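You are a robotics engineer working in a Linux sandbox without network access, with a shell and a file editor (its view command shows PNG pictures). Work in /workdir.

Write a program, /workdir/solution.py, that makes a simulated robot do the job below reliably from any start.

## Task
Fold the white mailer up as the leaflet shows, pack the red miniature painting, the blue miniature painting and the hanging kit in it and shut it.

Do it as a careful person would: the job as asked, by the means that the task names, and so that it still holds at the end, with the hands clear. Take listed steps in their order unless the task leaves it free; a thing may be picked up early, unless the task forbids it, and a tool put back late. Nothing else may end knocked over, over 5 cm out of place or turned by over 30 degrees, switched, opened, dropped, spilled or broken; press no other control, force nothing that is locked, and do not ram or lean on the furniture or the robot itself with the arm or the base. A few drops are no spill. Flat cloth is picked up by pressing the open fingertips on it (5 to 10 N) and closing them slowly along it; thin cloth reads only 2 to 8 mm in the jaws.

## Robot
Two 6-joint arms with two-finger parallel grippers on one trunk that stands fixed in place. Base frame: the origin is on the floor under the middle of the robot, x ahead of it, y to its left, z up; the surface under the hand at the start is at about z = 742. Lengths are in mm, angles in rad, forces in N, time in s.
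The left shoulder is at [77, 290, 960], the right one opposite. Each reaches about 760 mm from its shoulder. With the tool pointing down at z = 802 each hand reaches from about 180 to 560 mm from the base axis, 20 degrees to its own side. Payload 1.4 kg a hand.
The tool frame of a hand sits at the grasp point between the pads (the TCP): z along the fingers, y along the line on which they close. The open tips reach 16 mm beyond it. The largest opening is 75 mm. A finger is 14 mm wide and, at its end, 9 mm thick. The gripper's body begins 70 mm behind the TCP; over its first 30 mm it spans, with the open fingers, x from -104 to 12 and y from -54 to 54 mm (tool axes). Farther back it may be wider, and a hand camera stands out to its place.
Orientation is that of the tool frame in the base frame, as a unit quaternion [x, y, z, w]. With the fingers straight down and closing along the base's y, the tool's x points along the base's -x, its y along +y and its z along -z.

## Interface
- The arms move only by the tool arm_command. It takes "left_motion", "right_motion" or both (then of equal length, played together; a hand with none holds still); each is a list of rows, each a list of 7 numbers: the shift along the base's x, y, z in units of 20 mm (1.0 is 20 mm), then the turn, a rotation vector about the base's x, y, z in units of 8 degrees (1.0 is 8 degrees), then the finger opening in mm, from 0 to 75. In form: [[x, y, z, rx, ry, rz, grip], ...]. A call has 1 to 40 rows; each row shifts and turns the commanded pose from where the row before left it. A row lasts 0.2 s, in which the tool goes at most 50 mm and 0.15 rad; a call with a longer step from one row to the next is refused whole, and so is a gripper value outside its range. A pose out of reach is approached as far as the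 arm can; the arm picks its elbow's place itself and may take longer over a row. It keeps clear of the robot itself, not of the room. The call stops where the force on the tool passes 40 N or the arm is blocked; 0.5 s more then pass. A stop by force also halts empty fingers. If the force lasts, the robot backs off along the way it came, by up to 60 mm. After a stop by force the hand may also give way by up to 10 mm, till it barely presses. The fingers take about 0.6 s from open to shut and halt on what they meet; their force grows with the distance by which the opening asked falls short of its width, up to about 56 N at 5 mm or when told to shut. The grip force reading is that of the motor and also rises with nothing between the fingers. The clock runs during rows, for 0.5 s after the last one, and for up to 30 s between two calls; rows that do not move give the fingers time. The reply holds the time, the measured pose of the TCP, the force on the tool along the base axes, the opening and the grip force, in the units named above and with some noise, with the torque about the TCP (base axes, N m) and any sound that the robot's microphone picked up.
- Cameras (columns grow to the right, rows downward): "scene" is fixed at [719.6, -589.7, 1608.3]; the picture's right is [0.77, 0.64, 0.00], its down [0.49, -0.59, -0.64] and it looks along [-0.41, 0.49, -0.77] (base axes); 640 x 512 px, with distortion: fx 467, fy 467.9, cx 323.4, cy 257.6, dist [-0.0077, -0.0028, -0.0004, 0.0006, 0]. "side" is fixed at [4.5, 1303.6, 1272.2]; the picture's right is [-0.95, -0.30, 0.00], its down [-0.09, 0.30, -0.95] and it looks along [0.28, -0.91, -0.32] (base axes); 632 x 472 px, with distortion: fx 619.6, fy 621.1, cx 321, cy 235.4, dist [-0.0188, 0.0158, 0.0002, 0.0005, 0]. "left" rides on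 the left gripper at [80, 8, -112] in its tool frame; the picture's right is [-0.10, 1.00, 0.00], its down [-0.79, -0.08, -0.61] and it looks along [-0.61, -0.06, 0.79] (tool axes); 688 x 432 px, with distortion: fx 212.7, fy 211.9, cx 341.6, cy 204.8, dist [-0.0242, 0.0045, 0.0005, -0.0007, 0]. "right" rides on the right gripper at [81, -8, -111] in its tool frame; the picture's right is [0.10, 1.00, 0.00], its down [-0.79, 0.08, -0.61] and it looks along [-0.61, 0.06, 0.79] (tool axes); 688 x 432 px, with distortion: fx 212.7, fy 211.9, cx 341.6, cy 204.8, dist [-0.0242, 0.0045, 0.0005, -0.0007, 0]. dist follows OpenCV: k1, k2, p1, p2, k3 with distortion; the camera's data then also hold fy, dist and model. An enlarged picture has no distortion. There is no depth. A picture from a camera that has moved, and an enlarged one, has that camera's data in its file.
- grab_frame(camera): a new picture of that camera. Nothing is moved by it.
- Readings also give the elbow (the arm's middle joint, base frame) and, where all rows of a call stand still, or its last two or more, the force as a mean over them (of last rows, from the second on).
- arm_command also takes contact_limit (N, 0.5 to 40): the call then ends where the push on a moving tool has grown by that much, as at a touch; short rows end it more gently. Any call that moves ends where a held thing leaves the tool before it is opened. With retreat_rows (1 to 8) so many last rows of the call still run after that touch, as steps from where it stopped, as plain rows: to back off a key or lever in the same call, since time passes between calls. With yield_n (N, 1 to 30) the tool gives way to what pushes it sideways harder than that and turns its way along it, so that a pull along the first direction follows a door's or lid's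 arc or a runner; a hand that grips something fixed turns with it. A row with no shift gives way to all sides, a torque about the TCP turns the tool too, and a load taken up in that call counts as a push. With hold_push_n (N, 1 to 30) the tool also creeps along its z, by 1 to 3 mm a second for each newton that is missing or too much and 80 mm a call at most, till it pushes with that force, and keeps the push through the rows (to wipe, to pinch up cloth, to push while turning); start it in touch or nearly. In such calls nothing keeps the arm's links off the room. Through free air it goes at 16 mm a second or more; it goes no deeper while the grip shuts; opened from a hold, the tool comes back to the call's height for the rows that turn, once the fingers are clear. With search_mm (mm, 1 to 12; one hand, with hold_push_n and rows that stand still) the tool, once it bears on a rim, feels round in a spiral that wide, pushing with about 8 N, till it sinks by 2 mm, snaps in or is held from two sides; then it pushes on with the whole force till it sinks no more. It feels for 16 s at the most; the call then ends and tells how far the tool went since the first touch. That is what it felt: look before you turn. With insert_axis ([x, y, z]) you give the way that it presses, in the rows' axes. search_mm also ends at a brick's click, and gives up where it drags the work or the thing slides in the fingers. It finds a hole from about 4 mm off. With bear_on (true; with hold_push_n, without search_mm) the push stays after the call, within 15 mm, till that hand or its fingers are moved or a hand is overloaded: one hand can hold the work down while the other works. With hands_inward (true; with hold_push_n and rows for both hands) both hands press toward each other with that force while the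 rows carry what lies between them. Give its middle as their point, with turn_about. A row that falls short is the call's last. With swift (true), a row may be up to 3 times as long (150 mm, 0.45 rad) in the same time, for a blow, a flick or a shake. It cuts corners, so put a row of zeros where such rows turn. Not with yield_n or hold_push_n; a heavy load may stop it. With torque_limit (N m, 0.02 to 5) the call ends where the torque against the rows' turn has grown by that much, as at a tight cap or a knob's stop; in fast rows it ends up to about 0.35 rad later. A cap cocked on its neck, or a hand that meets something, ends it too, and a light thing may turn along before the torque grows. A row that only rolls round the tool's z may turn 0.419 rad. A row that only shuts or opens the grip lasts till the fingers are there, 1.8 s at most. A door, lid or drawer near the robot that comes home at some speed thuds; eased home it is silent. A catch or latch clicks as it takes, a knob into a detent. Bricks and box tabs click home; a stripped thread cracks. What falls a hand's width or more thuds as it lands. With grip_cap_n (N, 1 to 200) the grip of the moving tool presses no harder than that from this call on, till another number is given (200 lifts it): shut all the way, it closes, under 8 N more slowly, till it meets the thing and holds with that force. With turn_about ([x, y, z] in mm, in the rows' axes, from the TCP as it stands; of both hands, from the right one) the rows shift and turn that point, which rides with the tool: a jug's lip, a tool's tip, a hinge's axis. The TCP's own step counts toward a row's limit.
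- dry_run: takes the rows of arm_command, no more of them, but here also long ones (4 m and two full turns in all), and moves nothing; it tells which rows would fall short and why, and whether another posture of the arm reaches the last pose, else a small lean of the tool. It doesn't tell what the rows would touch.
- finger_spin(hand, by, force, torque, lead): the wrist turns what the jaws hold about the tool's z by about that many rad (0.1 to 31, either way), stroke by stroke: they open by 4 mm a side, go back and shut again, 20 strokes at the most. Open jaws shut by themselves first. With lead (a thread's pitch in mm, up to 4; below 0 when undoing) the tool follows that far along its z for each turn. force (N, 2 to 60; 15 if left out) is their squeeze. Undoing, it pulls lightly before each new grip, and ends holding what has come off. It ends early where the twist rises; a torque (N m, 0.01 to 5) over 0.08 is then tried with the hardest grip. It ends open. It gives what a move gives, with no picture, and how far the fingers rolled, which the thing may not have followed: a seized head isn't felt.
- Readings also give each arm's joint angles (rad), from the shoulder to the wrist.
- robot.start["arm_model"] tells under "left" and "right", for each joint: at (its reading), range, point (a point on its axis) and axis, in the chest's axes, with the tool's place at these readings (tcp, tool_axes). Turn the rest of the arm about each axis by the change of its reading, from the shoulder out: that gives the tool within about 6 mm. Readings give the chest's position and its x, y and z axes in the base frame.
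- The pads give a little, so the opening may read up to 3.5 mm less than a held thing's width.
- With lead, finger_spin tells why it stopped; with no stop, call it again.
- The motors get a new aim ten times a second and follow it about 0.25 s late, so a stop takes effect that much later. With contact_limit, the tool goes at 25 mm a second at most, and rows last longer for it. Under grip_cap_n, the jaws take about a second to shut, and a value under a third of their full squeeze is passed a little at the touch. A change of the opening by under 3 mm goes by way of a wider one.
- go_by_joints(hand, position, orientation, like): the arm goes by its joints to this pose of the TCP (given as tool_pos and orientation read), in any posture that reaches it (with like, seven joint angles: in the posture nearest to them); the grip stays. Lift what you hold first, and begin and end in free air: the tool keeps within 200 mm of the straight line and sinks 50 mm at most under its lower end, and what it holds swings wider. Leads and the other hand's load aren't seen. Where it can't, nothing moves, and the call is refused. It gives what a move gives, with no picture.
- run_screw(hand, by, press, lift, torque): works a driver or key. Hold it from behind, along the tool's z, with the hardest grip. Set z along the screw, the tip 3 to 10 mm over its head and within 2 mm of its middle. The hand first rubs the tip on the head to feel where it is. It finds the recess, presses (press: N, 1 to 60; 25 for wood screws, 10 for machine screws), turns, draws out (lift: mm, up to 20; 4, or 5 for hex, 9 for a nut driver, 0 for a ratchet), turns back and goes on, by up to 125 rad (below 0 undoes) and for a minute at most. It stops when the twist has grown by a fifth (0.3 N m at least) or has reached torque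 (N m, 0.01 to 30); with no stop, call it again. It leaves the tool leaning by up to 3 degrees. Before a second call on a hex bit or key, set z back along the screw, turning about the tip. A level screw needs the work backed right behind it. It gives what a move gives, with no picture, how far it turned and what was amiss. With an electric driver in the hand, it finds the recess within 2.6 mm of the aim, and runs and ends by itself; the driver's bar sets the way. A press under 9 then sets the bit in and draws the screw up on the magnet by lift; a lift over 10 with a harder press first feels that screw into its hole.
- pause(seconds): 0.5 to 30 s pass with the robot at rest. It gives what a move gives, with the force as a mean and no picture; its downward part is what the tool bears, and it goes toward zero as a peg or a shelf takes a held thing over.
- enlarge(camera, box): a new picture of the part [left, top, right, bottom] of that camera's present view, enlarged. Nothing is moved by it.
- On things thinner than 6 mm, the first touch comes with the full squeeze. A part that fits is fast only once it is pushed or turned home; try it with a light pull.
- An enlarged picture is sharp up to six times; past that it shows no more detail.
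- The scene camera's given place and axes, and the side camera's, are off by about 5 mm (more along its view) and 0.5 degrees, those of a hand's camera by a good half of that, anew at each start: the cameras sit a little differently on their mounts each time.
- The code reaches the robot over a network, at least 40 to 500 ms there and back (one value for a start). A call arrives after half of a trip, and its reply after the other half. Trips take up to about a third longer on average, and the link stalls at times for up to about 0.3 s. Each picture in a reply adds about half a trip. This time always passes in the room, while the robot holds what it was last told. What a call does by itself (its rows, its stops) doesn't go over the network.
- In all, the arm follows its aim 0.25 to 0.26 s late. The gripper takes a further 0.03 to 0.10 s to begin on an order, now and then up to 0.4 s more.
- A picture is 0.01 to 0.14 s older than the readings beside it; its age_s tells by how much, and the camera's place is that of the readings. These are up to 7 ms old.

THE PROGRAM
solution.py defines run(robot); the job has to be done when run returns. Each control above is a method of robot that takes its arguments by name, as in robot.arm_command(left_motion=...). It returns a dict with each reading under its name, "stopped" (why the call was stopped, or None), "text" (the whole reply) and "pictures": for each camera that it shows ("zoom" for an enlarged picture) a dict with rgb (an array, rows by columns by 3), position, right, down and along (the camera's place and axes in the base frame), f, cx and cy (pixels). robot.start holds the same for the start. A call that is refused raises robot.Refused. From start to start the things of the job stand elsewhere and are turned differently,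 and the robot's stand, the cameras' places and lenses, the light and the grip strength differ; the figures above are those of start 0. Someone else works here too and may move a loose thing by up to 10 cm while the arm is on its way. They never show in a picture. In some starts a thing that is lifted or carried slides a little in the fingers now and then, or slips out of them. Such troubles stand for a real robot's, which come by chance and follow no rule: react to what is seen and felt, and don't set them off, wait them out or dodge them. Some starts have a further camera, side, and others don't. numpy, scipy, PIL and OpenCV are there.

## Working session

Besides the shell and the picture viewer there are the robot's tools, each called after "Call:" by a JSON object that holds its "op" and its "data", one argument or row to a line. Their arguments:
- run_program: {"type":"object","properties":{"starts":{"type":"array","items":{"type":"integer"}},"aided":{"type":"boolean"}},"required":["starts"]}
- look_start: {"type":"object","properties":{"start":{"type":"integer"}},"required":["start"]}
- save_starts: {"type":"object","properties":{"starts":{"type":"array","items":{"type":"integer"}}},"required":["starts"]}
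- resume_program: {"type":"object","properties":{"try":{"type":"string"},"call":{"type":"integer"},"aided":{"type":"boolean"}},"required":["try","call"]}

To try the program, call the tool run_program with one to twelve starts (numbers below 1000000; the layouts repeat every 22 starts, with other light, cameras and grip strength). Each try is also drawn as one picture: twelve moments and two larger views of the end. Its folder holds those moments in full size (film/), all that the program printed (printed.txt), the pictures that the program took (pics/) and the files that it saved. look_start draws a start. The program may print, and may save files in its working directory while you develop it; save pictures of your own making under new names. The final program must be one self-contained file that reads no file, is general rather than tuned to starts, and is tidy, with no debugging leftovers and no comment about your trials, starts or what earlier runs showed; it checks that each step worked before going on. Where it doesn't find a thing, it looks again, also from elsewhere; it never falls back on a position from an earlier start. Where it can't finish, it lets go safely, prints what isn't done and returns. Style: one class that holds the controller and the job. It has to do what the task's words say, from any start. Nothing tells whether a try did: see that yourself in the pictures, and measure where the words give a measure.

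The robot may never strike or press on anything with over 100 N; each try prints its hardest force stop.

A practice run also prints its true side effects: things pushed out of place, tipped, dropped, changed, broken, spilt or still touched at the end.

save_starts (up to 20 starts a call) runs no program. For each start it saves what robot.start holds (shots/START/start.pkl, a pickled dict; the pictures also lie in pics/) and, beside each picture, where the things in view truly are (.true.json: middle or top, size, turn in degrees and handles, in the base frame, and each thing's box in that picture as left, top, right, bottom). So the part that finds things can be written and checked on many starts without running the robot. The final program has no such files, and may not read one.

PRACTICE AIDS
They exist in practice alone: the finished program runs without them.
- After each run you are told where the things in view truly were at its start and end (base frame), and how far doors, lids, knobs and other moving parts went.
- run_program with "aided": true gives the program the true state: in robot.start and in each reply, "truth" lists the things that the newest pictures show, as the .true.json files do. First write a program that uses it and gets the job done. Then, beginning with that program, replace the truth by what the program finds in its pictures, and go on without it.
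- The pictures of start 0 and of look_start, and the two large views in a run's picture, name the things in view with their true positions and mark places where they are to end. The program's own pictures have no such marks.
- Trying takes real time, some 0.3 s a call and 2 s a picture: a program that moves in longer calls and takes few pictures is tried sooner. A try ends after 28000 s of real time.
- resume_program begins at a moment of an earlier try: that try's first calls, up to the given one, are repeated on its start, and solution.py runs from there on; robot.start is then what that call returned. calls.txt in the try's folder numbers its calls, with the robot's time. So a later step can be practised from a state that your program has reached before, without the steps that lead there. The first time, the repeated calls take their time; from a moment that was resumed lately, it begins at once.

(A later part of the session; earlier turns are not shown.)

```bash
cd /workdir; cat src/e_goods.py src/f_lid.py src/g_job.py; cat dev/x101.py dev/final.py dev/ed.py
```

```text
    # ------------------------------------------------------------ handling the goods

    def grasp(self, hand, turn, lean):
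        """The tool's pose in the frame of one of the goods, with the jaws across its short side."""
        return flat(0, 0, turn) @ self.aim(hand, (0, 0, 3 + abs(lean) / 12), lean, 0, 90)

    def elbow_room(self, hand, goal, card):
        """How good a pose is for taking or laying a thing. The far side of the table is shunned: the leaflet is there."""
        hull = self.hull(hand, goal, 75)
        if hull is None:
            return -99.0
        far = max((points[:, 1] - 0.35 * points[:, 2]).max() + radius for points, radius in hull.values())
        room = min(15, self.gap(hull, card) + 10, *(self.margin(hand, goal @ up(-back), 75) for back in (0, 80)))
        return room - max(0, far - 590) / 8

    def best_grasp(self, hand, place, leans, card):
        """The grasp that leaves the arm most room, and that room; of equal ones, that with the first lean."""
        grasps = [self.grasp(hand, turn, lean) for lean in leans for turn in (0, 180)]
        return max(((self.elbow_room(hand, place @ grasp, card), grasp) for grasp in grasps), key=lambda pair: pair[0])

    def seek(self, names):
        """Finds goods on the table, from more and more viewpoints."""
        missing = list(names)
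        for stand in (REST, ((400, 380, 230), -10, 0, 0), ((200, 380, 230), 10, 15, 45), ((420, 330, 200), 0, -15, 90)):
            self.travel({hand: (self.aim(hand, *stand), 75) for hand in HANDS})
            views = [self.picture(camera) for camera in (*HANDS, 'scene')]
            for name in missing[:]:
                fits = [fit for fit in (self.spot(view, name) for view in views) if fit and fit[1] < 6]
                if fits:
                    self.goods[name] = min(fits, key=lambda fit: fit[1])[0]
                    missing.remove(name)
            if not missing:
                return
        raise Failure(f'the {missing[0]} is not to be seen')

    def pick(self, name, packing):
        """Picks up one of the goods. Tells the hand, the grasp, and whether that is one for packing it."""
        card = self.card({})
        for _ in range(7):
            place = self.goods[name]
            hand = 'left' if place[0, 3] < self.box[0, 3] else 'right'
            room, grasp = self.best_grasp(hand, place, PACKING_LEANS, card)
            if not packing or room < 4:
                grasp = self.best_grasp(hand, place, LEANS, card)[1]
            self.travel({hand: (up(10) @ place @ grasp @ up(-80), 75)})
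            fit = self.spot(self.picture(hand), name)
            if not fit or fit[1] > 4:
                self.seek([name])
                continue
            x, y, turn = unflat(inv(place) @ fit[0])
            self.goods[name] = place @ flat(x, y, wrap(turn, 180))
            self.note('spotted', name, unflat(fit[0]), fit[1], room)
            if np.hypot(x, y) > 25 or abs(wrap(turn, 180)) > 25:
                continue
            goal = self.goods[name] @ grasp
            self.move({hand: goal @ up(-32)}, settle=1)
            self.move({hand: goal}, step=12)
            self.jaws(hand, 0, 25)
            self.load = hand, name, grasp
            self.move({hand: up(20) @ goal}, step=12)
            if self.holds():
                return hand, grasp, packing and room >= 4
            self.lay(goal)
        raise Failure(f'the {name} could not be picked up')

    def holds(self):
        hand, name, _ = self.load
        return abs(self.reading[f'{hand}_width'] + 1.5 - GOODS[name][0][1]) < 5

    def lay(self, goal):
        """Sets the held thing down on the table and draws the hand away."""
        hand = self.load[0]
        self.move({hand: goal}, step=15)
        self.jaws(hand, 75)
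        self.load = None
        self.move({hand: [goal @ up(-30), up(20) @ goal @ up(-70)]})

    def parking(self, hand, name, grasp):
        """The tool's pose for laying one of the goods on a free part of the table, well to the side."""
        others = [place[:2, 3] for other, place in self.goods.items() if other != name]
        card, choices = self.card({}), []
        points = np.concatenate([points[:, :2] for points, _ in card.values()])
        for spot in itertools.product((-400, -460, -520, -580) if hand == 'left' else (535, 580),
                                      np.arange(max(320, self.brink + 65), 521, 50)):
            free = min(norm(points - spot, axis=1).min() - 80, *(norm(other - spot) - 105 for other in others), 15)
            for heading in -SIGN[hand] * np.array([70, 110, 30]) if free > -20 else ():
                place = up(1) @ flat(*spot, heading)
                room = min(free, self.best_grasp(hand, place, PACKING_LEANS[:1], card)[0])
                choices += [(min(room, self.elbow_room(hand, goal, card)), goal)
                            for goal in (place @ grasp, place @ flat(0, 0, 180) @ grasp)]
            if choices and max(room for room, _ in choices) >= 15:
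                break
        if not choices:
            raise Failure(f'there is no free place for the {name}')
        self.note('parking', max(room for room, _ in choices))
        return max(choices, key=lambda choice: choice[0])[1]

    def park(self):
        """Puts the held thing aside."""
        hand = self.load[0]
        goal = self.parking(*self.load)
        self.move({hand: up(25) @ self.where(hand)})
        self.travel({hand: up(45) @ goal})
        self.lay(goal if self.holds() else up(40) @ goal)

    def clear_table(self):
        """Puts aside those goods that lie where the mailer is going to be turned and folded."""
        for _ in range(8):
            self.seek(GOODS)
            near = [name for name, place in self.goods.items() if -340 < place[0, 3] < 500]
            if not near:
                return
            self.pick(near[0], False)
            self.park()
        raise Failure('the table could not be cleared for folding')

    def lies_inside(self, hand, name, layer):
        """Tells whether the hand's camera sees the thing where the mailer then proves to be."""
        fit = self.spot(self.picture(hand), name, CARD + 16 * layer)
        self.recheck('back')
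        self.note('inside', name, fit and (unflat(inv(self.box) @ fit[0]), fit[1]))
        return bool(fit) and (np.abs(unflat(inv(self.box) @ fit[0])[:2]) < (65, 42)).all()

    def pack(self, name, layer):
        """Lays one of the goods on the pile in the middle of the mailer."""
        for _ in range(5):
            self.seek([name])
            hand, grasp, suitable = self.pick(name, True)
            if not suitable:
                self.park()
                continue
            goal = max((pose(spin('x', 7) @ spin('z', turn), (SIGN[hand] * 4, 11, 3)) @ grasp for turn in (0, 180)),
                       key=lambda goal: SIGN[hand] * goal[0, 0])
            beside, over, above = (pose(np.eye(3), (SIGN[hand] * x, y, z)) @ goal
                                   for x, y, z in ((230, -10, 25), (180, -10, 92), (0, 0, 92)))
            self.travel({hand: beside}, self.box)
            if self.holds():
                self.move({hand: [over, above]}, self.box, settle=1)
                self.note('above')
                if self.holds():
                    self.move({hand: [up(CARD + 16 * layer + height) @ goal for height in (10, -2)]}, self.box, step=12)
                    self.note('laid')
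                    self.jaws(hand, GOODS[name][0][1] + 8)
                self.load = None
                self.move({hand: [up(CARD) @ above, (up(20) @ above, 75)]}, self.box, step=20, grip_cap_n=200)
                if self.lies_inside(hand, name, layer):
                    del self.goods[name]
                    return
            else:
                self.load = None
                self.move({hand: (up(20) @ over, 75)}, self.box, grip_cap_n=200)
        raise Failure(f'the {name} could not be packed')



    # ------------------------------------------------------------ shutting

    def astride(self, hand, name, bend, x, y, lean):
        """The pose with an upright panel between the jaws and the fingertips at a point of the flat blank."""
        motion = self.panel_poses({**self.bend, **bend})[name]
        return motion @ pose(spin('x', -90), (0, y, 0)) @ self.aim(hand, (x, 0, 0), lean, 0, 90)

    def crease_wing(self, hand):
        """Breaks the wing's crease by turning it in the jaws."""
        def at(angle, back=0):
            return self.astride(hand, f'{hand} wing', {f'{hand} wing': angle}, 112, 186, 55) @ up(-back)

        self.travel({hand: (at(0, 75), 60)}, self.box)
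        self.move({hand: at(0)}, self.box, settle=1)
        self.jaws(hand, 0, 20)
        self.move({hand: [at(25), at(52), at(52), at(24)]}, self.box, turn=.1)
        self.move({hand: [(at(24), 60), at(24), at(24), at(24, 75)]}, self.box, grip_cap_n=200)
        self.bend[f'{hand} wing'] = 20
        self.note('wing creased')

    def fold_wing(self, hand):
        """Swings the wing round with the near finger of the open jaws, then squeezes it against the lid."""
        def at(angle, force, off=0, x=131):
            return self.on_panel(hand, 'right wing', {'right wing': angle}, x, 186, off, force, 58, 0, 90, 75, -1)

        def around(x, y, opening):
            return flat(0, y) @ self.astride(hand, 'lid', {}, x, 186, 58), opening

        if self.bend[f'{hand} wing'] < 12:
            self.crease_wing(hand)
        start = self.bend[f'{hand} wing']
        self.travel({hand: at(start, 0, 18, 190)}, self.box)
        self.move({hand: at(start, 0, 18)}, self.box, settle=1)
        self.move({hand: [at(start, 0)] + [at(*stop) for stop in ((45, 1.8), (75, 2.7), (105, 3.4), (135, 4))
                                           if stop[0] > start]}, self.box, step=12)
        self.note('wing swept')
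        self.move({hand: [around(46, 0, opening) for opening in (60, 40, 20)]}, self.box, step=8)
        self.jaws(hand, 0, 15)
        self.call('pause', seconds=4)
        self.note('wing over')
        self.move({hand: [around(46, 0, 75)] * 4 + [around(x, -33, 75) for x in (46, 80, 170)]},
                  self.box, grip_cap_n=200)
        self.note('wing set')

    def crease_flap(self, hand):
        """Bends the flap over by turning it in the jaws."""
        def at(angle, back=0, lid=0):
            return self.astride(hand, 'flap', {'flap': angle, 'lid': self.bend['lid'] + lid}, 48, 268, 42) @ up(-back)

        start = self.bend['flap']
        self.travel({hand: (at(start, 70), 60)}, self.box)
        self.move({hand: at(start)}, self.box, settle=1)
        self.jaws(hand, 0, 20)
        self.move({hand: [at(angle, 0, lid) for angle, lid in ((20, 0), (40, -3), (65, -6), (91, -10))
                          if angle > start or angle > 90]}, self.box, turn=.1)
        self.call('pause', seconds=30)
        self.note('flap over')
        self.move({hand: [at(52), (at(52), 60), at(52), at(52), at(52, 70)]}, self.box, grip_cap_n=200)
        self.note('flap set')

    def fold_until(self, hand, name, fold, wanted, enough):
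        """Folds one of the lid's panels till it stays at about the wanted angle, and finds out where it stays."""
        for _ in range(3):
            if self.bend[name] < wanted - 8:
                fold(hand)
                self.look({'lid': self.bend['lid'], name: wanted}, [hand])
        if self.bend[name] < enough:
            raise Failure(f'the {name} does not stay folded')

    def ready_lid(self):
        """Folds the wings and the flap in, while the other hand holds the front wall."""
        for hand in HANDS[::-1]:
            self.grab_front(OTHER[hand], CLOSE_BY)
            self.fold_until(hand, f'{hand} wing', self.fold_wing, 102, 84)
            if hand == 'left':
                self.fold_until(hand, 'flap', self.crease_flap, 50, 35)
            self.let_go(OTHER[hand])
            self.recheck('lid')
            self.mark(f'{hand} wing')

    def corner(self, lid, flap, near, far, gaps=(0, 0), forces=(0, 0), lean=45, x=5):
        """A stop with the left jaws astride the flap's crease: one fingertip on the flap, the other on the lid."""
        poses = self.panel_poses({**self.bend, 'back': 90, 'lid': lid, 'flap': flap})
        first, second = (carry(poses[name], (0, 240.5 + along, -CARD / 2 - gap))
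                         for name, along, gap in zip(('flap', 'lid'), (near, -far), gaps))
        chord, push = second - first, forces[0] * poses['flap'][:3, 2] + forces[1] * poses['lid'][:3, 2]
        frame = pose(spin('x', np.degrees(np.arctan2(chord[2], chord[1]))), (first + second) / 2)
        opening = min(75, norm(chord))
        goal = frame @ self.aim('left', (x, (opening - norm(chord)) / 2, 0), lean, 0, 90, 0, 6)
        return Stop(goal, opening, push, opening / 2 * (forces[1] - forces[0]) / (sum(forces) + 0.01))

    def on_lid(self, lid, force, pitch, opening=75):
        return self.on_panel('left', 'lid', {'back': 90, 'lid': lid}, 5, 200, 0, force, 35, pitch, 90, opening, 1)

    def lower_lid(self):
        """The left jaws take the lid and its flap down by their corner; the right fingers back the mailer."""
        def on_flap(lid, flap, along, force, lean, off=0, x=5):
            return self.on_panel('left', 'flap', {'back': 90, 'lid': lid, 'flap': flap}, x, 240.5 + along, off, force,
                                 lean, -3, 90, 75, -1)

        def backing(x, off):
            return self.touch('right', np.array([x, 58 + off, 22]), np.array([0, 1, 0]), 0, 58, -10)

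        self.travel({'right': backing(130, 20), 'left': on_flap(-6, 50, 46, 0, 48, 20, 110)}, self.box)
        self.move({'right': backing(10, 14), 'left': on_flap(-6, 50, 46, 0, 48, 20)}, self.box)
        self.move({'right': backing(10, 2)}, self.box, step=6, settle=1)
        self.note('backed')
        stops = [on_flap(*stop) for stop in ((-6, 53, 46, 0, 48), (1, 63, 46, 1.4, 48), (6, 76, 46, 2.6, 48),
                                             (6, 90, 45, 3.8, 46), (3, 104, 44, 4.6, 45))]
        stops += [self.corner(*stop) for stop in ((5, 120, 50, 32, (0, 5), (5.5, 0)), (22, 128, 49, 38, (0, 0), (6, 4.5)),
                                                  (38, 128, 47, 43, (0, 0), (6, 4)), (52, 128, 43, 45, (0, 0), (6, 4.5)),
                                                  (64, 126, 37, 45, (0, 0), (6, 5)))]
        for number, stop in enumerate(stops + [self.on_lid(69, 4, 20, 60), self.on_lid(79, 4, 8), self.on_lid(85, 5, 4)]):
            self.move({'left': stop}, self.box, step=10, turn=.08)
            self.note(f'lid {number}')
        self.call('pause', seconds=5)
        self.move({'right': [backing(10, 15), backing(130, 25)],
                   'left': [self.on_lid(87, 0, 4), up(60) @ self.on_lid(87, 0, 4).pose]}, self.box, step=15)

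    def press_lid(self):
        self.travel({'left': (up(25) @ self.on_lid(self.bend['lid'] - 3, 0, 8).pose, 75)}, self.box)
        self.move({'left': [self.on_lid(self.bend['lid'], 2, 8), self.on_lid(90, 10, 4)]}, self.box, step=8)
        self.call('pause', seconds=5)
        self.move({'left': [self.on_lid(90, 0, 4), up(60) @ self.on_lid(90, 0, 4).pose]}, self.box, step=15)

    def shut(self):
        """Brings the lid down between the side walls, with its wings and its flap inside."""
        for _ in range(4):
            if self.bend['lid'] > 62:
                self.press_lid()
            else:
                self.lower_lid()
            self.bend['flap'] = 87
            self.look({'lid': 92})
            if self.bend['back'] + self.bend['lid'] > 176:
                return
            self.recheck('flap', 'left wing', 'right wing')
        raise Failure('the lid does not shut')


    # ------------------------------------------------------------ the job

    def get_ready(self):
        for hand in HANDS:
            self.anchor(hand)
        self.free_blank()
        if not any(self.calibrate() for _ in range(3)):
            raise Failure('the cameras could not be matched with the arms')
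        self.sync()
        self.clear_table()
        self.recheck()

    def pack_all(self):
        for layer, name in enumerate(GOODS):
            self.pack(name, layer)

    def let_all_go(self):
        """Sets down what is held and takes the hands clear."""
        if self.load and self.holds():
            self.park()
        self.play({hand: [(self.read_pose(hand), None), *[(self.read_pose(hand), 75)] * 4,
                          (up(30) @ self.read_pose(hand) @ up(-60), 75)] for hand in HANDS}, step=15, grip_cap_n=200)
        self.rest()

    def steps(self):
        return [(self.get_ready, 'finding the things'), (self.raise_front, 'lifting the front wall'),
                (self.stand_walls, 'standing the front and back walls up'), (self.fold_ends, 'folding the side walls'),
                (self.pack_all, 'packing'), (self.ready_lid, 'folding the wings and the flap'),
                (self.shut, 'shutting the lid')]

    def work(self):
        steps = self.steps()
        try:
            while steps:
                steps[0][0]()
                self.mark(steps.pop(0)[0].__name__)
        except (Failure, self.robot.Refused) as failure:
            print(f'Stopped: {failure}. Not done: {", ".join(words for _, words in steps)}.')
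            with contextlib.suppress(Failure, self.robot.Refused):
                self.let_all_go()
        else:
            print('The mailer is folded, packed and shut.')


def run(robot):
    Packer(robot).work()
import sys; sys.path.insert(0,'/workdir/dev')
from h import *
from off import LAY
PLAN={3:('turn',175),0:('turn',-110),12:('turn',-160),7:('turn',-138),2:('park',),5:('pack',1,-.5),6:('pack',2,1),8:('pack',0,.5),9:('flat',),10:('packmove',),13:('grab',)}
class D(Dev):
    REP=0;BLIND=1;plan=('none',)
    def drop(s,hand):
        print('  >>> DROP');s.play({hand:[(s.command[hand],75)]*4});s.play({hand:[(s.command[hand],0)]*4})
    def travel(s,goals,frame=np.eye(4),**o):
        if s.load and s.plan[0]=='park':
            s.plan=('done',);h=s.load[0];w=s.way(h,goals[h],frame);a=s.where(h);b=w[-1].pose
            s.move({h:pose(a[:3,:3],(a[:3,3]+b[:3,3])/2)});s.drop(h)
        return super().travel(goals,frame,**o)
    def move(s,paths,frame=np.eye(4),settle=0,**o):
        if s.load and s.plan[0]=='pack' and settle==1 and frame is s.box and list(GOODS).index(s.load[1])==s.plan[1]:
            h=s.load[0];over,above=paths[h];f=s.plan[2];s.plan=('done',)
            super().move({h:[over,pose(over[:3,:3],over[:3,3]+max(f,0)*(above-over)[:3,3])]},frame);s.drop(h)
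        return super().move(paths,frame,settle,**o)
    def fool(s,*d):
        print('  >>> MOVED');s.box=s.box@flat(*d);s.plan=('done',)
    def raise_front(s):
        if s.plan[0]=='turn':
            H=s.plan[1];s.plan=('done',)
            for _ in range(8):
                x,y,h=unflat(s.box)
                if abs(wrap(H-h))<6: break
                w=np.array([30-x,420-y]);w*=min(1,50/norm(w))
                s.slide(flat(x+w[0],y+w[1],h+np.clip(wrap(H-h),-25,25)));s.recheck()
            print('  >>> TURNED',unflat(s.box))
        if s.plan[0]=='flat': s.fool(-60,75,0)
        super().raise_front()
    def pick(s,name,packing):
        r=super().pick(name,packing)
        if packing and s.plan[0]=='packmove' and 'blue' in name: s.fool(-70,-45,0)
        return r
    def grab_front(s,hand,place):
        if s.plan[0]=='grab' and s.bend['left outer']>80: s.fool(50,-70,0)
        super().grab_front(hand,place)
def run(robot): main(robot,job,cls=D)
def job(d):
    t=room([x for x in d.robot.start['truth'] if x['name']=='white mailer'][0])
    L=min(LAY,key=lambda k:norm(unflat(t)-LAY[k]));d.plan=PLAN.get(L,('none',));print('layout',L,d.plan)
    d.work()
"""Builds the self-contained solution from src/."""
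import glob, re, sys
src = ''.join(open(f).read() for f in sorted(glob.glob('/workdir/src/*.py')))
if '-n' in sys.argv:
    src = src.replace("""    def note(self, *words):
        pass

    mark = sync = note
""", """    def note(self, *words):
        if words[:1] == ('reply',):
            reply = words[2]
            extra = [l for l in reply['text'].split('\\n') if any(w in l for w in ('short by', 'thud', 'crack'))]
            if words[1] == 'dry_run' or not (reply.get('stopped') or extra):
                return
            words = ('!!', str(reply.get('stopped'))[:90], str(extra)[:200])
        if words[:1] == ('seen',):
            fit = words[1]
            words = (f'seen ev{fit.evidence:.0f} s{fit.share:.2f}', unflat(fit.box).round(),
                     *[f'{name}:{fit.bend[name]:.0f}' for name in {'back': 0, **words[2]}])
        with np.printoptions(precision=1, suppress=True, linewidth=200):
            print(f"[{self.reading['time']:.0f}] c{self.clicks}", *words, file=open('notes.txt', 'a'))

    mark = sync = note
""")
    open('/workdir/solution.py', 'w').write(src)
    sys.exit()
src = src.replace("self.mark(steps.pop(0)[0].__name__)", "steps.pop(0)")
src = src.replace("""    def note(self, *words):
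        pass

    mark = sync = note
""", "")
src = re.sub(r"^ *self\.(note|mark|sync)\(.*\)\n", "", src, flags=re.M)
src = src.replace("for number, stop in enumerate(stops + [self.on_lid(69, 4, 20, 60), self.on_lid(79, 4, 8), self.on_lid(85, 5, 4)]):",
                  "for stop in stops + [self.on_lid(69, 4, 20, 60), self.on_lid(79, 4, 8), self.on_lid(85, 5, 4)]:")
src = src.replace("for worth, stances, hand, flick", "for _, stances, hand, flick")
src = re.sub(r"\n{3,}(    [#d@])", r"\n\n\1", src)
src = re.sub(r"([^\n])\n(    # -----)", r"\1\n\n\2", src)
open(sys.argv[1] if len(sys.argv) > 1 else '/workdir/solution.py', 'w').write(src)
compile(src, 'solution.py', 'exec')
print(len(src.splitlines()), 'lines; long:', sum(len(l) > 120 for l in src.splitlines()))
def sub(f,a,b):
    f='/workdir/'+(f if '/' in f else f'src/{f}.py');s=open(f).read();assert s.count(a)==1,(f,a[:60],s.count(a));open(f,'w').write(s.replace(a,b))
def fn(f,name,new):
    """replace a method (with its decorator) by new text"""
    import re
    f='/workdir/'+(f if '/' in f else f'src/{f}.py');s=open(f).read();m=re.search(r'(    @staticmethod\n)?    def '+name+r'\(',s);assert m,name
    e=re.compile(r'\n    (@staticmethod|def |# ----)').search(s,m.end());j=e.start()+1 if e else len(s)
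    open(f,'w').write(s[:m.start()]+(new.strip('\n')+('\n\n' if e else '\n') if new else '')+s[j:])
```

```bash
cd /workdir; cat src/c_eye.py src/d_cal.py
```

```text
    # ------------------------------------------------------------ pictures

    def picture(self, camera):
        view = dict(self.call('grab_frame', camera=camera)['pictures'][camera], camera=camera)
        turn = Rotation.from_matrix(np.array([view['right'], view['down'], view['along']]).T).as_matrix()
        view['pose'] = inv(ROOM) @ pose(turn, view['position'])
        if camera in HANDS:
            view['joints'], view['mount'] = self.read_joints(camera), inv(self.read_pose(camera)) @ view['pose']
            view['pose'] = self.camera_pose(view, self.errors[camera])
        view['colour'] = view['rgb'] * self.tint[camera]
        return view

    def balance(self, view):
        """Takes out a camera's colour cast, going by the brightest thing on the table, which is the card."""
        middle = TABLE[(np.abs(TABLE[..., :2] - (0, 450)) < (300, 150)).all(-1)]
        colours = self.sample(view, self.project(view, middle))
        white = np.median(colours[colours[:, 2] >= np.percentile(colours[:, 2], 85)], 0) + 1
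        gains = np.clip(white.mean() * np.array([1.01, 1.01, 0.98]) / white, 0.88, 1.14).astype(np.float32)
        self.tint[view['camera']] *= gains
        return dict(view, colour=view['colour'] * gains)

    def camera_pose(self, view, errors):
        mount = view['mount'] @ pose(rot(np.radians(errors[18:21])), errors[21:24])
        return self.true_pose(view['camera'], view['joints'], errors) @ mount

    @staticmethod
    def project(view, points, camera=None):
        """Pixels of points; those behind the lens or far out of its field land far off the picture."""
        camera = view['pose'] if camera is None else camera
        local = (np.asarray(points, float) - camera[:3, 3]) @ camera[:3, :3]
        depth = np.maximum(local[..., 2], 1e-3)
        x, y = np.clip(local[..., 0] / depth, -50, 50), np.clip(local[..., 1] / depth, -50, 50)
        k1, k2, p1, p2, k3 = view.get('dist', (0, 0, 0, 0, 0))
        r2 = np.minimum(x * x + y * y, 5)
        gain = 1 + r2 * (k1 + r2 * (k2 + r2 * k3))
        x, y = x * gain + 2 * p1 * x * y + p2 * (r2 + 2 * x * x), y * gain + p1 * (r2 + 2 * y * y) + 2 * p2 * x * y
        return np.stack([view['f'] * x + view['cx'], view.get('fy', view['f']) * y + view['cy']], -1)

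    @staticmethod
    def sample(view, pixels):
        """Colours at pixels; black off the picture."""
        where = [pixels[..., 1], pixels[..., 0]]
        return np.stack([map_coordinates(view['colour'][..., band], where, order=1) for band in range(3)], -1)

    @staticmethod
    def warmth(colour):
        return (colour[..., 0] - colour[..., 2]) / (colour.sum(-1) + 10)

    def is_wood(self, colour):
        return (self.warmth(colour) > 0.095) & (colour[..., 0] > 45)

    def is_card(self, colour):
        return (np.abs(self.warmth(colour)) < 0.085) & (colour[..., 2] > 85)

    # ------------------------------------------------------------ the mailer's shape

    @staticmethod
    def panel_poses(bend):
        """For each panel, the motion that takes it from the flat blank's middle plane to its place."""
        poses = {}
        for name, (parent, point, axis, _) in PANELS.items():
            turn, point = rot(np.radians(bend[name]) * np.r_[axis, 0.]), np.r_[point, 0.]
            above = poses[parent] if parent else pose(np.eye(3), (0, 0, CARD / 2))
            poses[name] = above @ pose(turn, point - turn @ point)
        return poses

    def placed(self, box, bend):
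        return box @ np.array(list(self.panel_poses(bend).values()))

    @staticmethod
    def rim(name, spacing):
        """Points along a panel's outline, and the outline's direction at each."""
        outline = np.array(PANELS[name][3], float)
        points, directions = [], []
        for start, end in zip(outline, np.roll(outline, -1, 0)):
            length = norm(end - start)
            count = max(1, int(length / spacing)) if length > 5 else 0
            points += [np.r_[start + (end - start) * (index + .5) / count, 0] for index in range(count)]
            directions += [np.r_[end - start, 0] / length] * count
        return np.array(points), np.array(directions)

    def survey(self):
        """The flat blank as a map of panel numbers, and its rims' points: their panels, places and directions."""
        chart = np.full((700, 700), -1, np.int32)
        for number, (*_, outline) in enumerate(PANELS.values()):
            cv2.fillPoly(chart, [np.round(np.array(outline) + 350).astype(np.int32)], number)
        rims = [self.rim(name, 5) for name in PANELS]
        numbers = np.repeat(np.arange(len(rims)), [len(points) for points, _ in rims])
        return chart, numbers, *map(np.concatenate, zip(*rims))

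    def depths(self, poses, eye, points):
        """For each panel and point, how far along the line of sight the panel lies (1: at the point)."""
        start = np.einsum('pji,pj->pi', poses[:, :3, :3], eye - poses[:, :3, 3])[:, None]
        rays = (points - eye) @ poses[:, :3, :3]
        depth = -start[..., 2] / (rays[..., 2] + 1e-9)
        x, y = (np.clip(start[..., axis] + depth * rays[..., axis] + 350.5, 0, 699).astype(int) for axis in (0, 1))
        return np.where((self.chart[y, x] == np.arange(len(poses))[:, None]) & (depth > 0), depth, np.inf)

    def contour(self, view, poses, camera=None):
        """The edges and creases that a view must show; `clear` are the edges of broad faces with no card behind them."""
        camera = view['pose'] if camera is None else camera
        eye, turns, numbers = camera[:3, 3], poses[self.rim_panel, :3, :3], self.rim_panel
        points = np.einsum('nij,nj->ni', turns, self.rim_point) + poses[numbers, :3, 3]
        along, normal = np.einsum('nij,nj->ni', turns, self.rim_direction), turns[:, :, 2]
        distance, height = norm(points - eye, axis=1), ((eye - points) * normal).sum(1)
        across = np.cross(points - eye, along) * np.sign(height)[:, None]
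        across /= norm(across, axis=1)[:, None] + 1e-9
        side = np.sign((across * normal).sum(1))[:, None] * CARD / 2
        shown = self.depths(poses, eye, points).min(0) > 1 - 5 / distance
        points = points + side * normal
        behind = self.depths(poses, eye, points + across * (3.5 * distance / view['f'])[:, None])
        gap, facing = (behind.min(0) - 1) * distance, np.abs((poses[behind.argmin(0), :3, 2] * normal).sum(1))
        pixels = self.project(view, points, camera)
        tangent = self.project(view, points + along, camera) - pixels
        outward = np.c_[-tangent[:, 1], tangent[:, 0]] * (np.sign(height) / (norm(tangent, axis=1) + 1e-9))[:, None]
        shown &= ((pixels > 6) & (pixels < np.array(view['rgb'].shape[1::-1]) - 7)).all(1)
        shown &= (gap > np.where(facing < 0.8, 1, 25)) | (facing > 0.95) & (gap < 8)
        clear = np.isinf(gap) & (np.abs(height) > 0.15 * distance)
        return Contour(*(part[shown] for part in (numbers, self.rim_point + side * (0, 0, 1), pixels, outward, clear)))

    def edges(self, view, pixels, outward, reach):
        """Seeks the step from card to table along each direction; tells where it was found and how far off."""
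        offsets = np.arange(-reach - 4, reach + 4.01, 0.5)
        colour = self.sample(view, pixels[:, None] + offsets[None, :, None] * outward[:, None])
        step = colour[:, 6:-10, 2] - colour[:, 10:-6, 2]
        fitting = (self.warmth(colour[:, 2:-14]) < 0.08) & self.is_wood(colour[:, 16:])
        score = np.where(fitting, step / (1 + (offsets[8:-8] / reach) ** 2), 0)
        rows, best = np.arange(len(pixels)), score.argmax(1)
        found = (score[rows, best] > 14) & (best > 0) & (best < score.shape[1] - 1)
        best = np.clip(best, 1, score.shape[1] - 2)
        before, peak, after = (step[rows, best + index] for index in (-1, 0, 1))
        fine = np.clip((before - after) / (2 * (before - 2 * peak + after) - 1e-6), -1, 1)
        return found, offsets[8:-8][best] + fine / 2

    def table_map(self, views):
        """The table cell by cell: 1 where the views show card, -1 where they show wood."""
        colours = [self.sample(view, self.project(view, TABLE)) for view in views]
        return np.clip(sum(self.is_card(colour).astype(float) - self.is_wood(colour) for colour in colours), -1, 1)

    @staticmethod
    def stencil(outlines, frame, shape):
        cells = np.zeros(shape, np.uint8)
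        for outline in outlines:
            cv2.fillPoly(cells, [np.round((outline @ frame[:2, :2].T + frame[:2, 3]) / CELL).astype(np.int32)], 1)
        return cells

    def search(self, table, outlines, headings, open_side=()):
        """Where a map shows card of a shape with wood round it, but for an open side, and how well (0 to 1)."""
        matches = []
        for heading in headings:
            shape, unknown = (self.stencil(part, flat(70 * CELL, 70 * CELL, heading), (141, 141))
                              for part in (outlines, open_side))
            border = (cv2.dilate(shape, np.ones((13, 13))) - shape) * (1 - unknown)
            score = fftconvolve(table, (shape / shape.sum() - border / border.sum())[::-1, ::-1], 'same') / 2
            matches.append((score.max(), *TABLE.reshape(-1, 3)[score.argmax(), :2], heading))
        score, *place = max(matches)
        return flat(*place), score

    def search_blank(self, views):
        return self.search(self.table_map(views), [outline for *_, outline in PANELS.values()], range(-180, 180, 4))

    def search_brink(self, views):
        wood = (self.table_map(views)[:, np.abs(TABLE[0, :, 0]) < 400] < 0).mean(1)
        rise = np.convolve(wood, (1, 1, 1, -1, -1, -1), 'same') * (TABLE[:, 0, 1] < 350)
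        return TABLE[rise.argmax(), 0, 1] - CELL / 2

    def search_leaflet(self, views):
        """The middle of the leaflet's lower edge, with y pointing behind it; None if it is not seen."""
        corner, half = flat(*-TABLE[0, 0, :2]), LEAFLET[0] / 2
        blank = self.stencil([outline for *_, outline in PANELS.values()], corner @ self.box, TABLE.shape[:2])
        table = self.table_map(views) * (1 - cv2.dilate(blank, np.ones((3, 3)))) * (TABLE[..., 1] < 830)
        leaflet, match = self.search(table, [mirrored([(half, 0), (half, 25)])], range(-60, 61, 2),
                                     [mirrored([(half + 50, 15), (half + 50, 80)])])
        if match < 0.45:
            return None
        view = min(views, key=lambda view: norm((view['pose'] - leaflet)[:3, 3]))
        corners = [(-half, 36, 74), (-half, 0, 3), (half, 0, 3), (half, 36, 74)]
        points = np.concatenate([np.linspace(start, end, 30)[2:-2] for start, end in zip(corners, corners[1:])])
        directions = np.repeat(np.diff(corners, axis=0), 26, 0) / 100
        for reach in (20, 8, 3):
            pixels = self.project(view, carry(leaflet, points))
            tangent = self.project(view, carry(leaflet, points + directions)) - pixels
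            outward = np.c_[-tangent[:, 1], tangent[:, 0]] / norm(tangent, axis=1)[:, None]
            found, offsets = self.edges(view, pixels, outward, reach)

            def misses(change):
                moved = self.project(view, carry(leaflet @ flat(*change), points)) - pixels
                return np.r_[((moved * outward).sum(1) - offsets)[found], change / 20]

            leaflet = leaflet @ flat(*refine(misses, np.zeros(3), 5, reach / 5)[0])
        return leaflet

    def locate_camera(self, view):
        """The camera's pose in the frame of the flat blank, with a weight matrix; None if no fit is good."""
        guess = inv(self.box) @ view['pose']
        for turn in np.radians(5) * np.r_[np.zeros((1, 3)), np.eye(3), -np.eye(3)]:
            fit = self.fit_camera(view, guess @ pose(rot(turn), 0))
            if fit and norm(unrot(inv(guess) @ fit[0])) < np.radians(12) and norm((fit[0] - guess)[:3, 3]) < 50:
                return fit
        return None

    def fit_camera(self, view, camera):
        for reach in (28, 16, 8, 4, 3):
            panels, points, pixels, outward, clear = self.contour(view, self.placed(np.eye(4), self.bend), camera)
            found, offsets = self.edges(view, pixels, outward, reach)
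            found &= clear & ~np.isin(panels, [list(PANELS).index(name) for name in LID_PANELS])
            if found.sum() < 50:
                return None
            points, outward = points[found] + (0, 0, CARD / 2), outward[found]
            seen = pixels[found] + offsets[found, None] * outward

            def misses(change):
                moved = camera @ pose(rot(change[:3] / 200), change[3:])
                return ((self.project(view, points, moved) - seen) * outward).sum(1)

            change, left, weight = refine(misses, np.zeros(6), 5, reach / 6)
            camera = camera @ pose(rot(change[:3] / 200), change[3:])
        if np.median(np.abs(left)) > 0.4:
            return None
        spread = inv(weight) + np.diag([.3, .3, .3, .4, .4, .4]) ** 2
        return camera, inv(np.linalg.cholesky(spread))

    def fit_errors(self, sightings):
        """Fits the errors of both arms and the blank's pose to the camera poses that the blank revealed."""
        expected = np.repeat([1.5, .6, .7, 4, .3, 2.5], [6, 6, 3, 3, 3, 3])

        def misses(guess):
            errors, box = dict(zip(HANDS, guess[3:].reshape(2, 24))), flat(*guess[:3])
            parts = [errors[hand] / expected for hand in HANDS]
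            for view, camera, weight in sightings:
                gap = inv(box @ camera) @ self.camera_pose(view, errors[view['camera']])
                parts.append(weight @ np.r_[200 * unrot(gap), gap[:3, 3]])
            return np.concatenate(parts)

        guess = refine(misses, np.r_[unflat(self.box), self.errors['left'], self.errors['right']], 1, 1e3)[0]
        guess, left, _ = refine(misses, guess, 3, 3)
        self.box, self.errors = flat(*guess[:3]), dict(zip(HANDS, guess[3:].reshape(2, 24)))
        return norm(left[48:].reshape(-1, 6), axis=1)

    def prepare(self, view):
        """Adds to a view where it shows wood and the robot, and how its brightness slopes."""
        colour = cv2.GaussianBlur(view['colour'], (0, 0), 0.7)
        robot = ((colour.max(-1) < 85) & (self.warmth(colour) < 0.07)).astype(np.uint8)
        view['free'] = cv2.dilate(cv2.morphologyEx(robot, cv2.MORPH_OPEN, np.ones((5, 5))), np.ones((7, 7))) == 0
        view['wood'] = cv2.morphologyEx(self.is_wood(colour).astype(np.uint8), cv2.MORPH_OPEN, np.ones((3, 3)))
        view['slope'] = np.stack(np.gradient(np.log(colour[..., 2] + 20))[::-1], -1)
        return view

    def evidence(self, views, box, bend):
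        """How well the views bear a shape out: edges count for it, and their lack or wood in its place against it."""
        poses, total = self.placed(box, bend), 0
        for view in views:
            _, _, pixels, outward, _ = self.contour(view, poses)
            x, y = np.round(pixels + np.array([-3, -1, 0, 1])[:, None, None] * outward).astype(int).transpose(2, 0, 1)
            slope = view['slope'][y[1:], x[1:]]
            step = np.abs((slope * outward).sum(-1)) - np.abs(slope[..., 0] * outward[:, 1] - slope[..., 1] * outward[:, 0])
            votes = np.clip((step * [[.7], [1], [.7]]).max(0) / 0.02 - 0.6, -0.6, None)
            votes = np.minimum(votes, 1 + votes / 10) - 1.5 * view['wood'][y[0], x[0]]
            crowding = np.maximum(0, 1 - cdist(pixels, pixels) / 7).sum(1)
            total += (votes / crowding * view['free'][y[2], x[2]]).sum()
        return total

    def fit_box(self, views, box, bend, names, reaches):
        """Fits the mailer's pose and the named creases to its outline against the table; tells the share found."""
        for reach in reaches:
            sights, count = [], 0
            for view in views:
                panels, points, pixels, outward, clear = self.contour(view, self.placed(box, bend))
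                found, offsets = self.edges(view, pixels, outward, reach)
                found &= clear
                sights.append((view, panels[found], np.c_[points, np.ones(len(points))][found],
                               (pixels + offsets[:, None] * outward)[found], outward[found]))
                count += clear.sum()

            def changed(change):
                return box @ flat(*change[:3]), {**bend, **{name: bend[name] + more for name, more in zip(names, change[3:])}}

            def misses(change):
                poses = self.placed(*changed(change))
                return np.concatenate([((self.project(view, np.einsum('nij,nj->ni', poses[panels, :3], points)) - seen)
                                        * outward).sum(1) for view, panels, points, seen, outward in sights]
                                      + [change * np.r_[[.1] * 3, [.4] * len(names)]])

            change, left, _ = refine(misses, np.zeros(3 + len(names)), 3, max(0.7, reach / 5))
            box, bend = changed(change)
        return box, bend, (np.abs(left) < 1).sum() / max(count, 100)

    def scan(self, views, box, bend, name, span):
        """The angle of one crease that the views bear out best, within a span of its present one."""
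        low, high = next(limits for kind, limits in PLAY.items() if name.endswith(kind))
        for step, width in ((2 if name in ('back', 'lid') else 4, span), (1, 3)):
            angles = [angle for angle in bend[name] + np.arange(-width, width + 1, step) if low <= angle <= high]
            bend = max(({**bend, name: angle} for angle in angles or [np.clip(bend[name], low, high)]),
                       key=lambda trial: self.evidence(views, box, trial) - abs(trial[name] - bend[name]) / 100)
        return bend

    def fit_mailer(self, views, box, bend, names):
        """The mailer's pose and shape, starting from a guess at both; the named creases may be far off."""
        walls = ['back'] if bend['back'] > 20 else ['front'] if bend['front'] > 20 else []
        box, bend, _ = self.fit_box(views, box, bend, walls, (24, 12, 6, 3))
        for span in (240, 12):
            for name in names:
                bend = self.scan(views, box, bend, name, span)
            box, bend, share = self.fit_box(views, box, bend, walls, (4, 2))
        return Fit(self.evidence(views, box, bend), share, box, bend)

    # ------------------------------------------------------------ finding the goods

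    def spot(self, view, name, base=0.0):
        """One of the goods as a view shows it, lying at a height: its pose and the fit's miss; None if unseen."""
        hue, saturation, value = np.moveaxis(cv2.cvtColor(view['colour'], cv2.COLOR_RGB2HSV), -1, 0)
        size, (middle, spread, vivid) = GOODS[name]
        mask = (np.abs(wrap(hue - middle)) < spread) & (saturation > vivid) & (value > 35)
        mask = cv2.morphologyEx(mask.astype(np.uint8), cv2.MORPH_CLOSE, np.ones((3, 3)))
        mask = cv2.morphologyEx(mask, cv2.MORPH_OPEN, np.ones((3, 3)))
        corners = np.array(list(itertools.product((-.5, .5), (-.5, .5), (0, 1)))) * size + (0, 0, base)
        directions, fits = polar(1, np.arange(0, 360, 10)), []
        for patch in sorted(cv2.findContours(mask, cv2.RETR_EXTERNAL, cv2.CHAIN_APPROX_SIMPLE)[0], key=cv2.contourArea)[-4:]:
            pixels = patch[:, 0].astype(float)
            ray = np.r_[((pixels.min(0) + pixels.max(0)) / 2 - (view['cx'], view['cy'])) / view['f'], 1]
            depth = (base + 8 - view['pose'][2, 3]) / (view['pose'][2, :3] @ ray)
            x, y, _ = carry(view['pose'], ray * depth)
            if depth < 0 or abs(x) > 640 or not 150 < y < 720 or cv2.contourArea(patch) * (depth / view['f']) ** 2 < 700:
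                continue
            extent = (pixels @ directions).max(0) + 0.5

            def misses(guess):
                return (self.project(view, carry(flat(*guess), corners)) @ directions).max(0) - extent

            for heading in (0, 45, 90, 135):
                place, left, _ = refine(misses, (x, y, heading), 8, 1.5)
                fits.append((np.abs(left).mean() * depth / view['f'], *place))
        if not fits or min(fits)[0] > 12:
            return None
        return flat(*min(fits)[1:]), min(fits)[0]
    # ------------------------------------------------------------ getting ready

    def rest_pose(self, hand):
        return self.aim(hand, *REST)

    def rest(self, hands=HANDS):
        self.travel({hand: (self.rest_pose(hand), 75) for hand in hands})

    def look(self, expected, hands=HANDS):
        """Finds the mailer's pose, and the creases that may have changed, each given with a guess at its angle."""
        guess, views = {**self.bend, **expected}, []
        for stand in (REST, ((240, 410, 250), 12, 5, 15), ((300, 330, 240), 25, 15, -20)):
            self.travel({hand: (self.aim(hand, *stand), 75) for hand in hands})
            views += [self.prepare(self.picture(hand)) for hand in hands]
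            fits = [self.fit_mailer(views, self.box, guess, expected)]
            if fits[0].share < 0.35:
                for bend in (guess, self.bend):
                    boxes = [self.fit_box(views, self.box @ flat(*change), bend, [], (40, 20, 10, 5))[0]
                             for change in itertools.product((-65, 0, 65), (-65, 0, 65), (-15, 15))]
                    box = max(boxes, key=lambda box: self.evidence(views, box, bend))
                    fits.append(self.fit_mailer(views, box, bend, expected))
            best = max(fits, key=lambda fit: fit.evidence)
            self.note('seen', best, expected)
            if best.share > 0.25 and best.evidence > 70 or best.share > 0.15 and best.evidence > 230:
                self.box, self.bend = best.box, best.bend
                return
        raise Failure('the mailer is not to be seen')

    def recheck(self, *names, hands=HANDS):
        self.look({name: self.bend[name] for name in names}, hands)

    def lies_at(self, place, distance, turn):
        x, y, heading = unflat(inv(flat(*place)) @ self.box)
        return np.hypot(x, y) < distance and abs(heading) < turn

    def find_blank(self):
        """Finds the flat mailer roughly."""
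        for stand in (REST, ((200, 400, 280), 10, 10, 45), ((330, 330, 260), 25, 15, -20)):
            self.travel({hand: (self.aim(hand, *stand), 75) for hand in HANDS})
            self.box, match = self.search_blank([self.balance(self.picture(camera)) for camera in self.tint])
            if match > 0.4:
                return
        raise Failure('the flat mailer is not to be seen')

    def view_blank(self, stands):
        """Learns the errors of arms and cameras by viewing the flat mailer; gives the views that show it well."""
        self.errors = {hand: np.zeros(24) for hand in HANDS}
        self.find_blank()
        sightings, misses = [], []
        for count, stand in enumerate(stands):
            self.move({hand: self.aim(hand, *stand) for hand in HANDS})
            for hand in HANDS:
                wanted = self.motor_joints(hand, self.aim(hand, *stand))[0]
                self.droop[hand] += np.clip(wanted - self.read_joints(hand), -.015, .015) / (count + 1)
            fits = [(view, self.locate_camera(view)) for view in [self.picture(hand) for hand in HANDS]]
            sightings += [(view, *fit) for view, fit in fits if fit]
            if sightings:
                misses = self.fit_errors(sightings)
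        self.note('calibrated', len(sightings), misses, unflat(self.box))
        return [dict(view, pose=self.box @ camera, miss=miss) for (view, camera, _), miss in zip(sightings, misses)]

    def calibrate(self):
        """Views the flat mailer from many sides, and tells whether arms and cameras then agree."""
        views = self.view_blank([REST, ((170, 400, 150), 0, 0, 90), ((100, 410, 110), 35, 10, 90),
                                 ((130, 460, 120), 10, 30, 45), ((240, 380, 110), -25, 15, 20),
                                 ((130, 340, 100), 10, 0, -30), ((90, 330, 90), 45, 0, 0),
                                 ((150, 280, 120), 5, -28, 85), ((130, 330, 150), 0, -12, 30)])
        self.brink = self.search_brink(views) if views else None
        self.note('brink', self.brink)
        return all(sum(view['camera'] == hand and view['miss'] < 5 for view in views) >= 6 for hand in HANDS)

    def caught(self, leaflet):
        """The points of the flat mailer's rims that lie within the leaflet's stand, in the stand's frame."""
        points = carry(inv(leaflet) @ self.box, self.rim_point)[:, :2]
        return points[(np.abs(points - (0, LEAFLET[1] / 2)) < np.array(LEAFLET) / 2 - 3).all(1)]

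    def rock_leaflet(self, leaflet, points):
        """Rocks the leaflet's stand back a little, while the other hand holds down the blank that is caught in it."""
        clamp = carry(leaflet, (*points[points[:, 1] < points[:, 1].min() + 15].mean(0), 0))
        hand, along = HANDS[int(leaflet[0, 3] > 0)], np.clip(carry(inv(leaflet), clamp)[0], -170, 170)
        spot = carry(inv(self.box), clamp)[:2]
        goal = self.standing(OTHER[hand], spot * 110 / norm(spot), 35, 20, 45)
        hold = 0.85 * self.pinning(OTHER[hand], goal)[1].push[2]

        def rocked(angle, push=0, off=0):
            x, y, z = carry(leaflet, spin('x', -angle) @ (along, 107 - LEAFLET[1] - off, 220) + (0, LEAFLET[1], 0))
            return Stop(self.aim(hand, (SIGN[hand] * x, y, z), 5, 78, 90), 0, (0, push, 0))

        self.travel({hand: rocked(0, 0, 35)})
        self.travel({OTHER[hand]: (up(50) @ goal, 0)})
        self.move({OTHER[hand]: [up(-6) @ goal, Stop(goal, None, (0, 0, hold))]}, step=12)
        for angle, push in ((0, 1), (1, 2.5), (2, 3.5), (3.5, 4), (5, 4.5), (6, 4.5)):
            self.move({hand: rocked(angle, push), OTHER[hand]: Stop(goal, None, (0, -push / 2, hold))}, step=6)
            self.note(f'rocked {angle}')
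        self.move({hand: [rocked(3), rocked(0, 0, 35)], OTHER[hand]: [goal, up(60) @ goal]}, step=15)
        self.travel({OTHER[hand]: (self.rest_pose(OTHER[hand]), 75)})

    def free_blank(self):
        """Makes sure that no part of the flat mailer is caught in the leaflet's stand."""
        for attempt in range(3):
            views = self.view_blank([((190, 400, 220), 0, 20, 0)])
            leaflet = self.search_leaflet(views) if views else None
            points = [] if leaflet is None else self.caught(leaflet)
            self.note('leaflet', leaflet is not None and (unflat(leaflet), carry(inv(self.box) @ leaflet, (210, 0, 0))), len(points))
            if not len(points):
                return
            if attempt == 2 or points[:, 1].max() > 18:
                break
            self.rock_leaflet(leaflet, points)
        raise Failure("the mailer is stuck in the leaflet's stand")

    def note(self, *words):
        pass

    mark = sync = note
```

```bash
cd /workdir; python3 dev/final.py; ls runs | tail -14; tail -25 runs/101_start159/printed.txt | cut -c1-260; cat dev/t42.py; cat dev/off.py
```

```text
1705 lines; long: 16
100_start165
100_start172
101_start154
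101_start156
101_start157
101_start159
101_start160
101_start161
101_start162
101_start163
101_start164
101_start165
101_start166
101_start167
from off import *
from view import load
D=load('101_start159');p=offline(5);p.errors=D['errors'];p.box=flat(164.1,416.5,74.7)
P=D['pics'];name='blue miniature painting'
for i in range(len(P)-6,len(P)):
    v=dict(P[i]);v['colour']=v['rgb'].astype(np.float32)
    f=p.spot(v,name);print(i,v['camera'],f and (unflat(f[0]),round(f[1],1)))
card=p.card({})
for i in range(len(P)-4,len(P)-1):
    v=dict(P[i]);v['colour']=v['rgb'].astype(np.float32)
    f=p.spot(v,name)
    if not f: continue
    room,g=p.best_grasp('left',f[0],LEANS,card)
    x,y,t=unflat(inv(f[0])@flat(-291.3,492.4,139.9));goal=f[0]@flat(x,y,wrap(t,180))@g
    print(i,room,(x,y,wrap(t,180)),[ (p.motor_joints('left',goal@up(-b))[0].round(2),round(p.motor_joints('left',goal@up(-b))[1])) for b in (0,32,80)])
print(p.chain['left']['range'])
import sys; sys.path.insert(0,'/workdir/dev')
from sol import *
import pickle
np.set_printoptions(precision=1,suppress=True,linewidth=170)
LAY=dict(enumerate([(20,410,-65),(-16,373,-11),(37,421,39),(122,451,98),(7,469,1),(175,412,73),(86,425,3),(31,417,-56),(-11,463,-49),(39,394,-8),(-164,415,-41),(-12,418,-14),(36,367,144),(42,454,-50),(-118,402,82),(68,415,22),(49,402,-45),(-80,456,61),(-9,413,5),(56,489,-34),(53,463,-29),(56,391,14)]))
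def offline(n):
    class R: start=pickle.load(open(f'/workdir/shots/{n}/start.pkl','rb'))
    p=Packer(R());p.box=flat(*LAY[n%22]);return p
```

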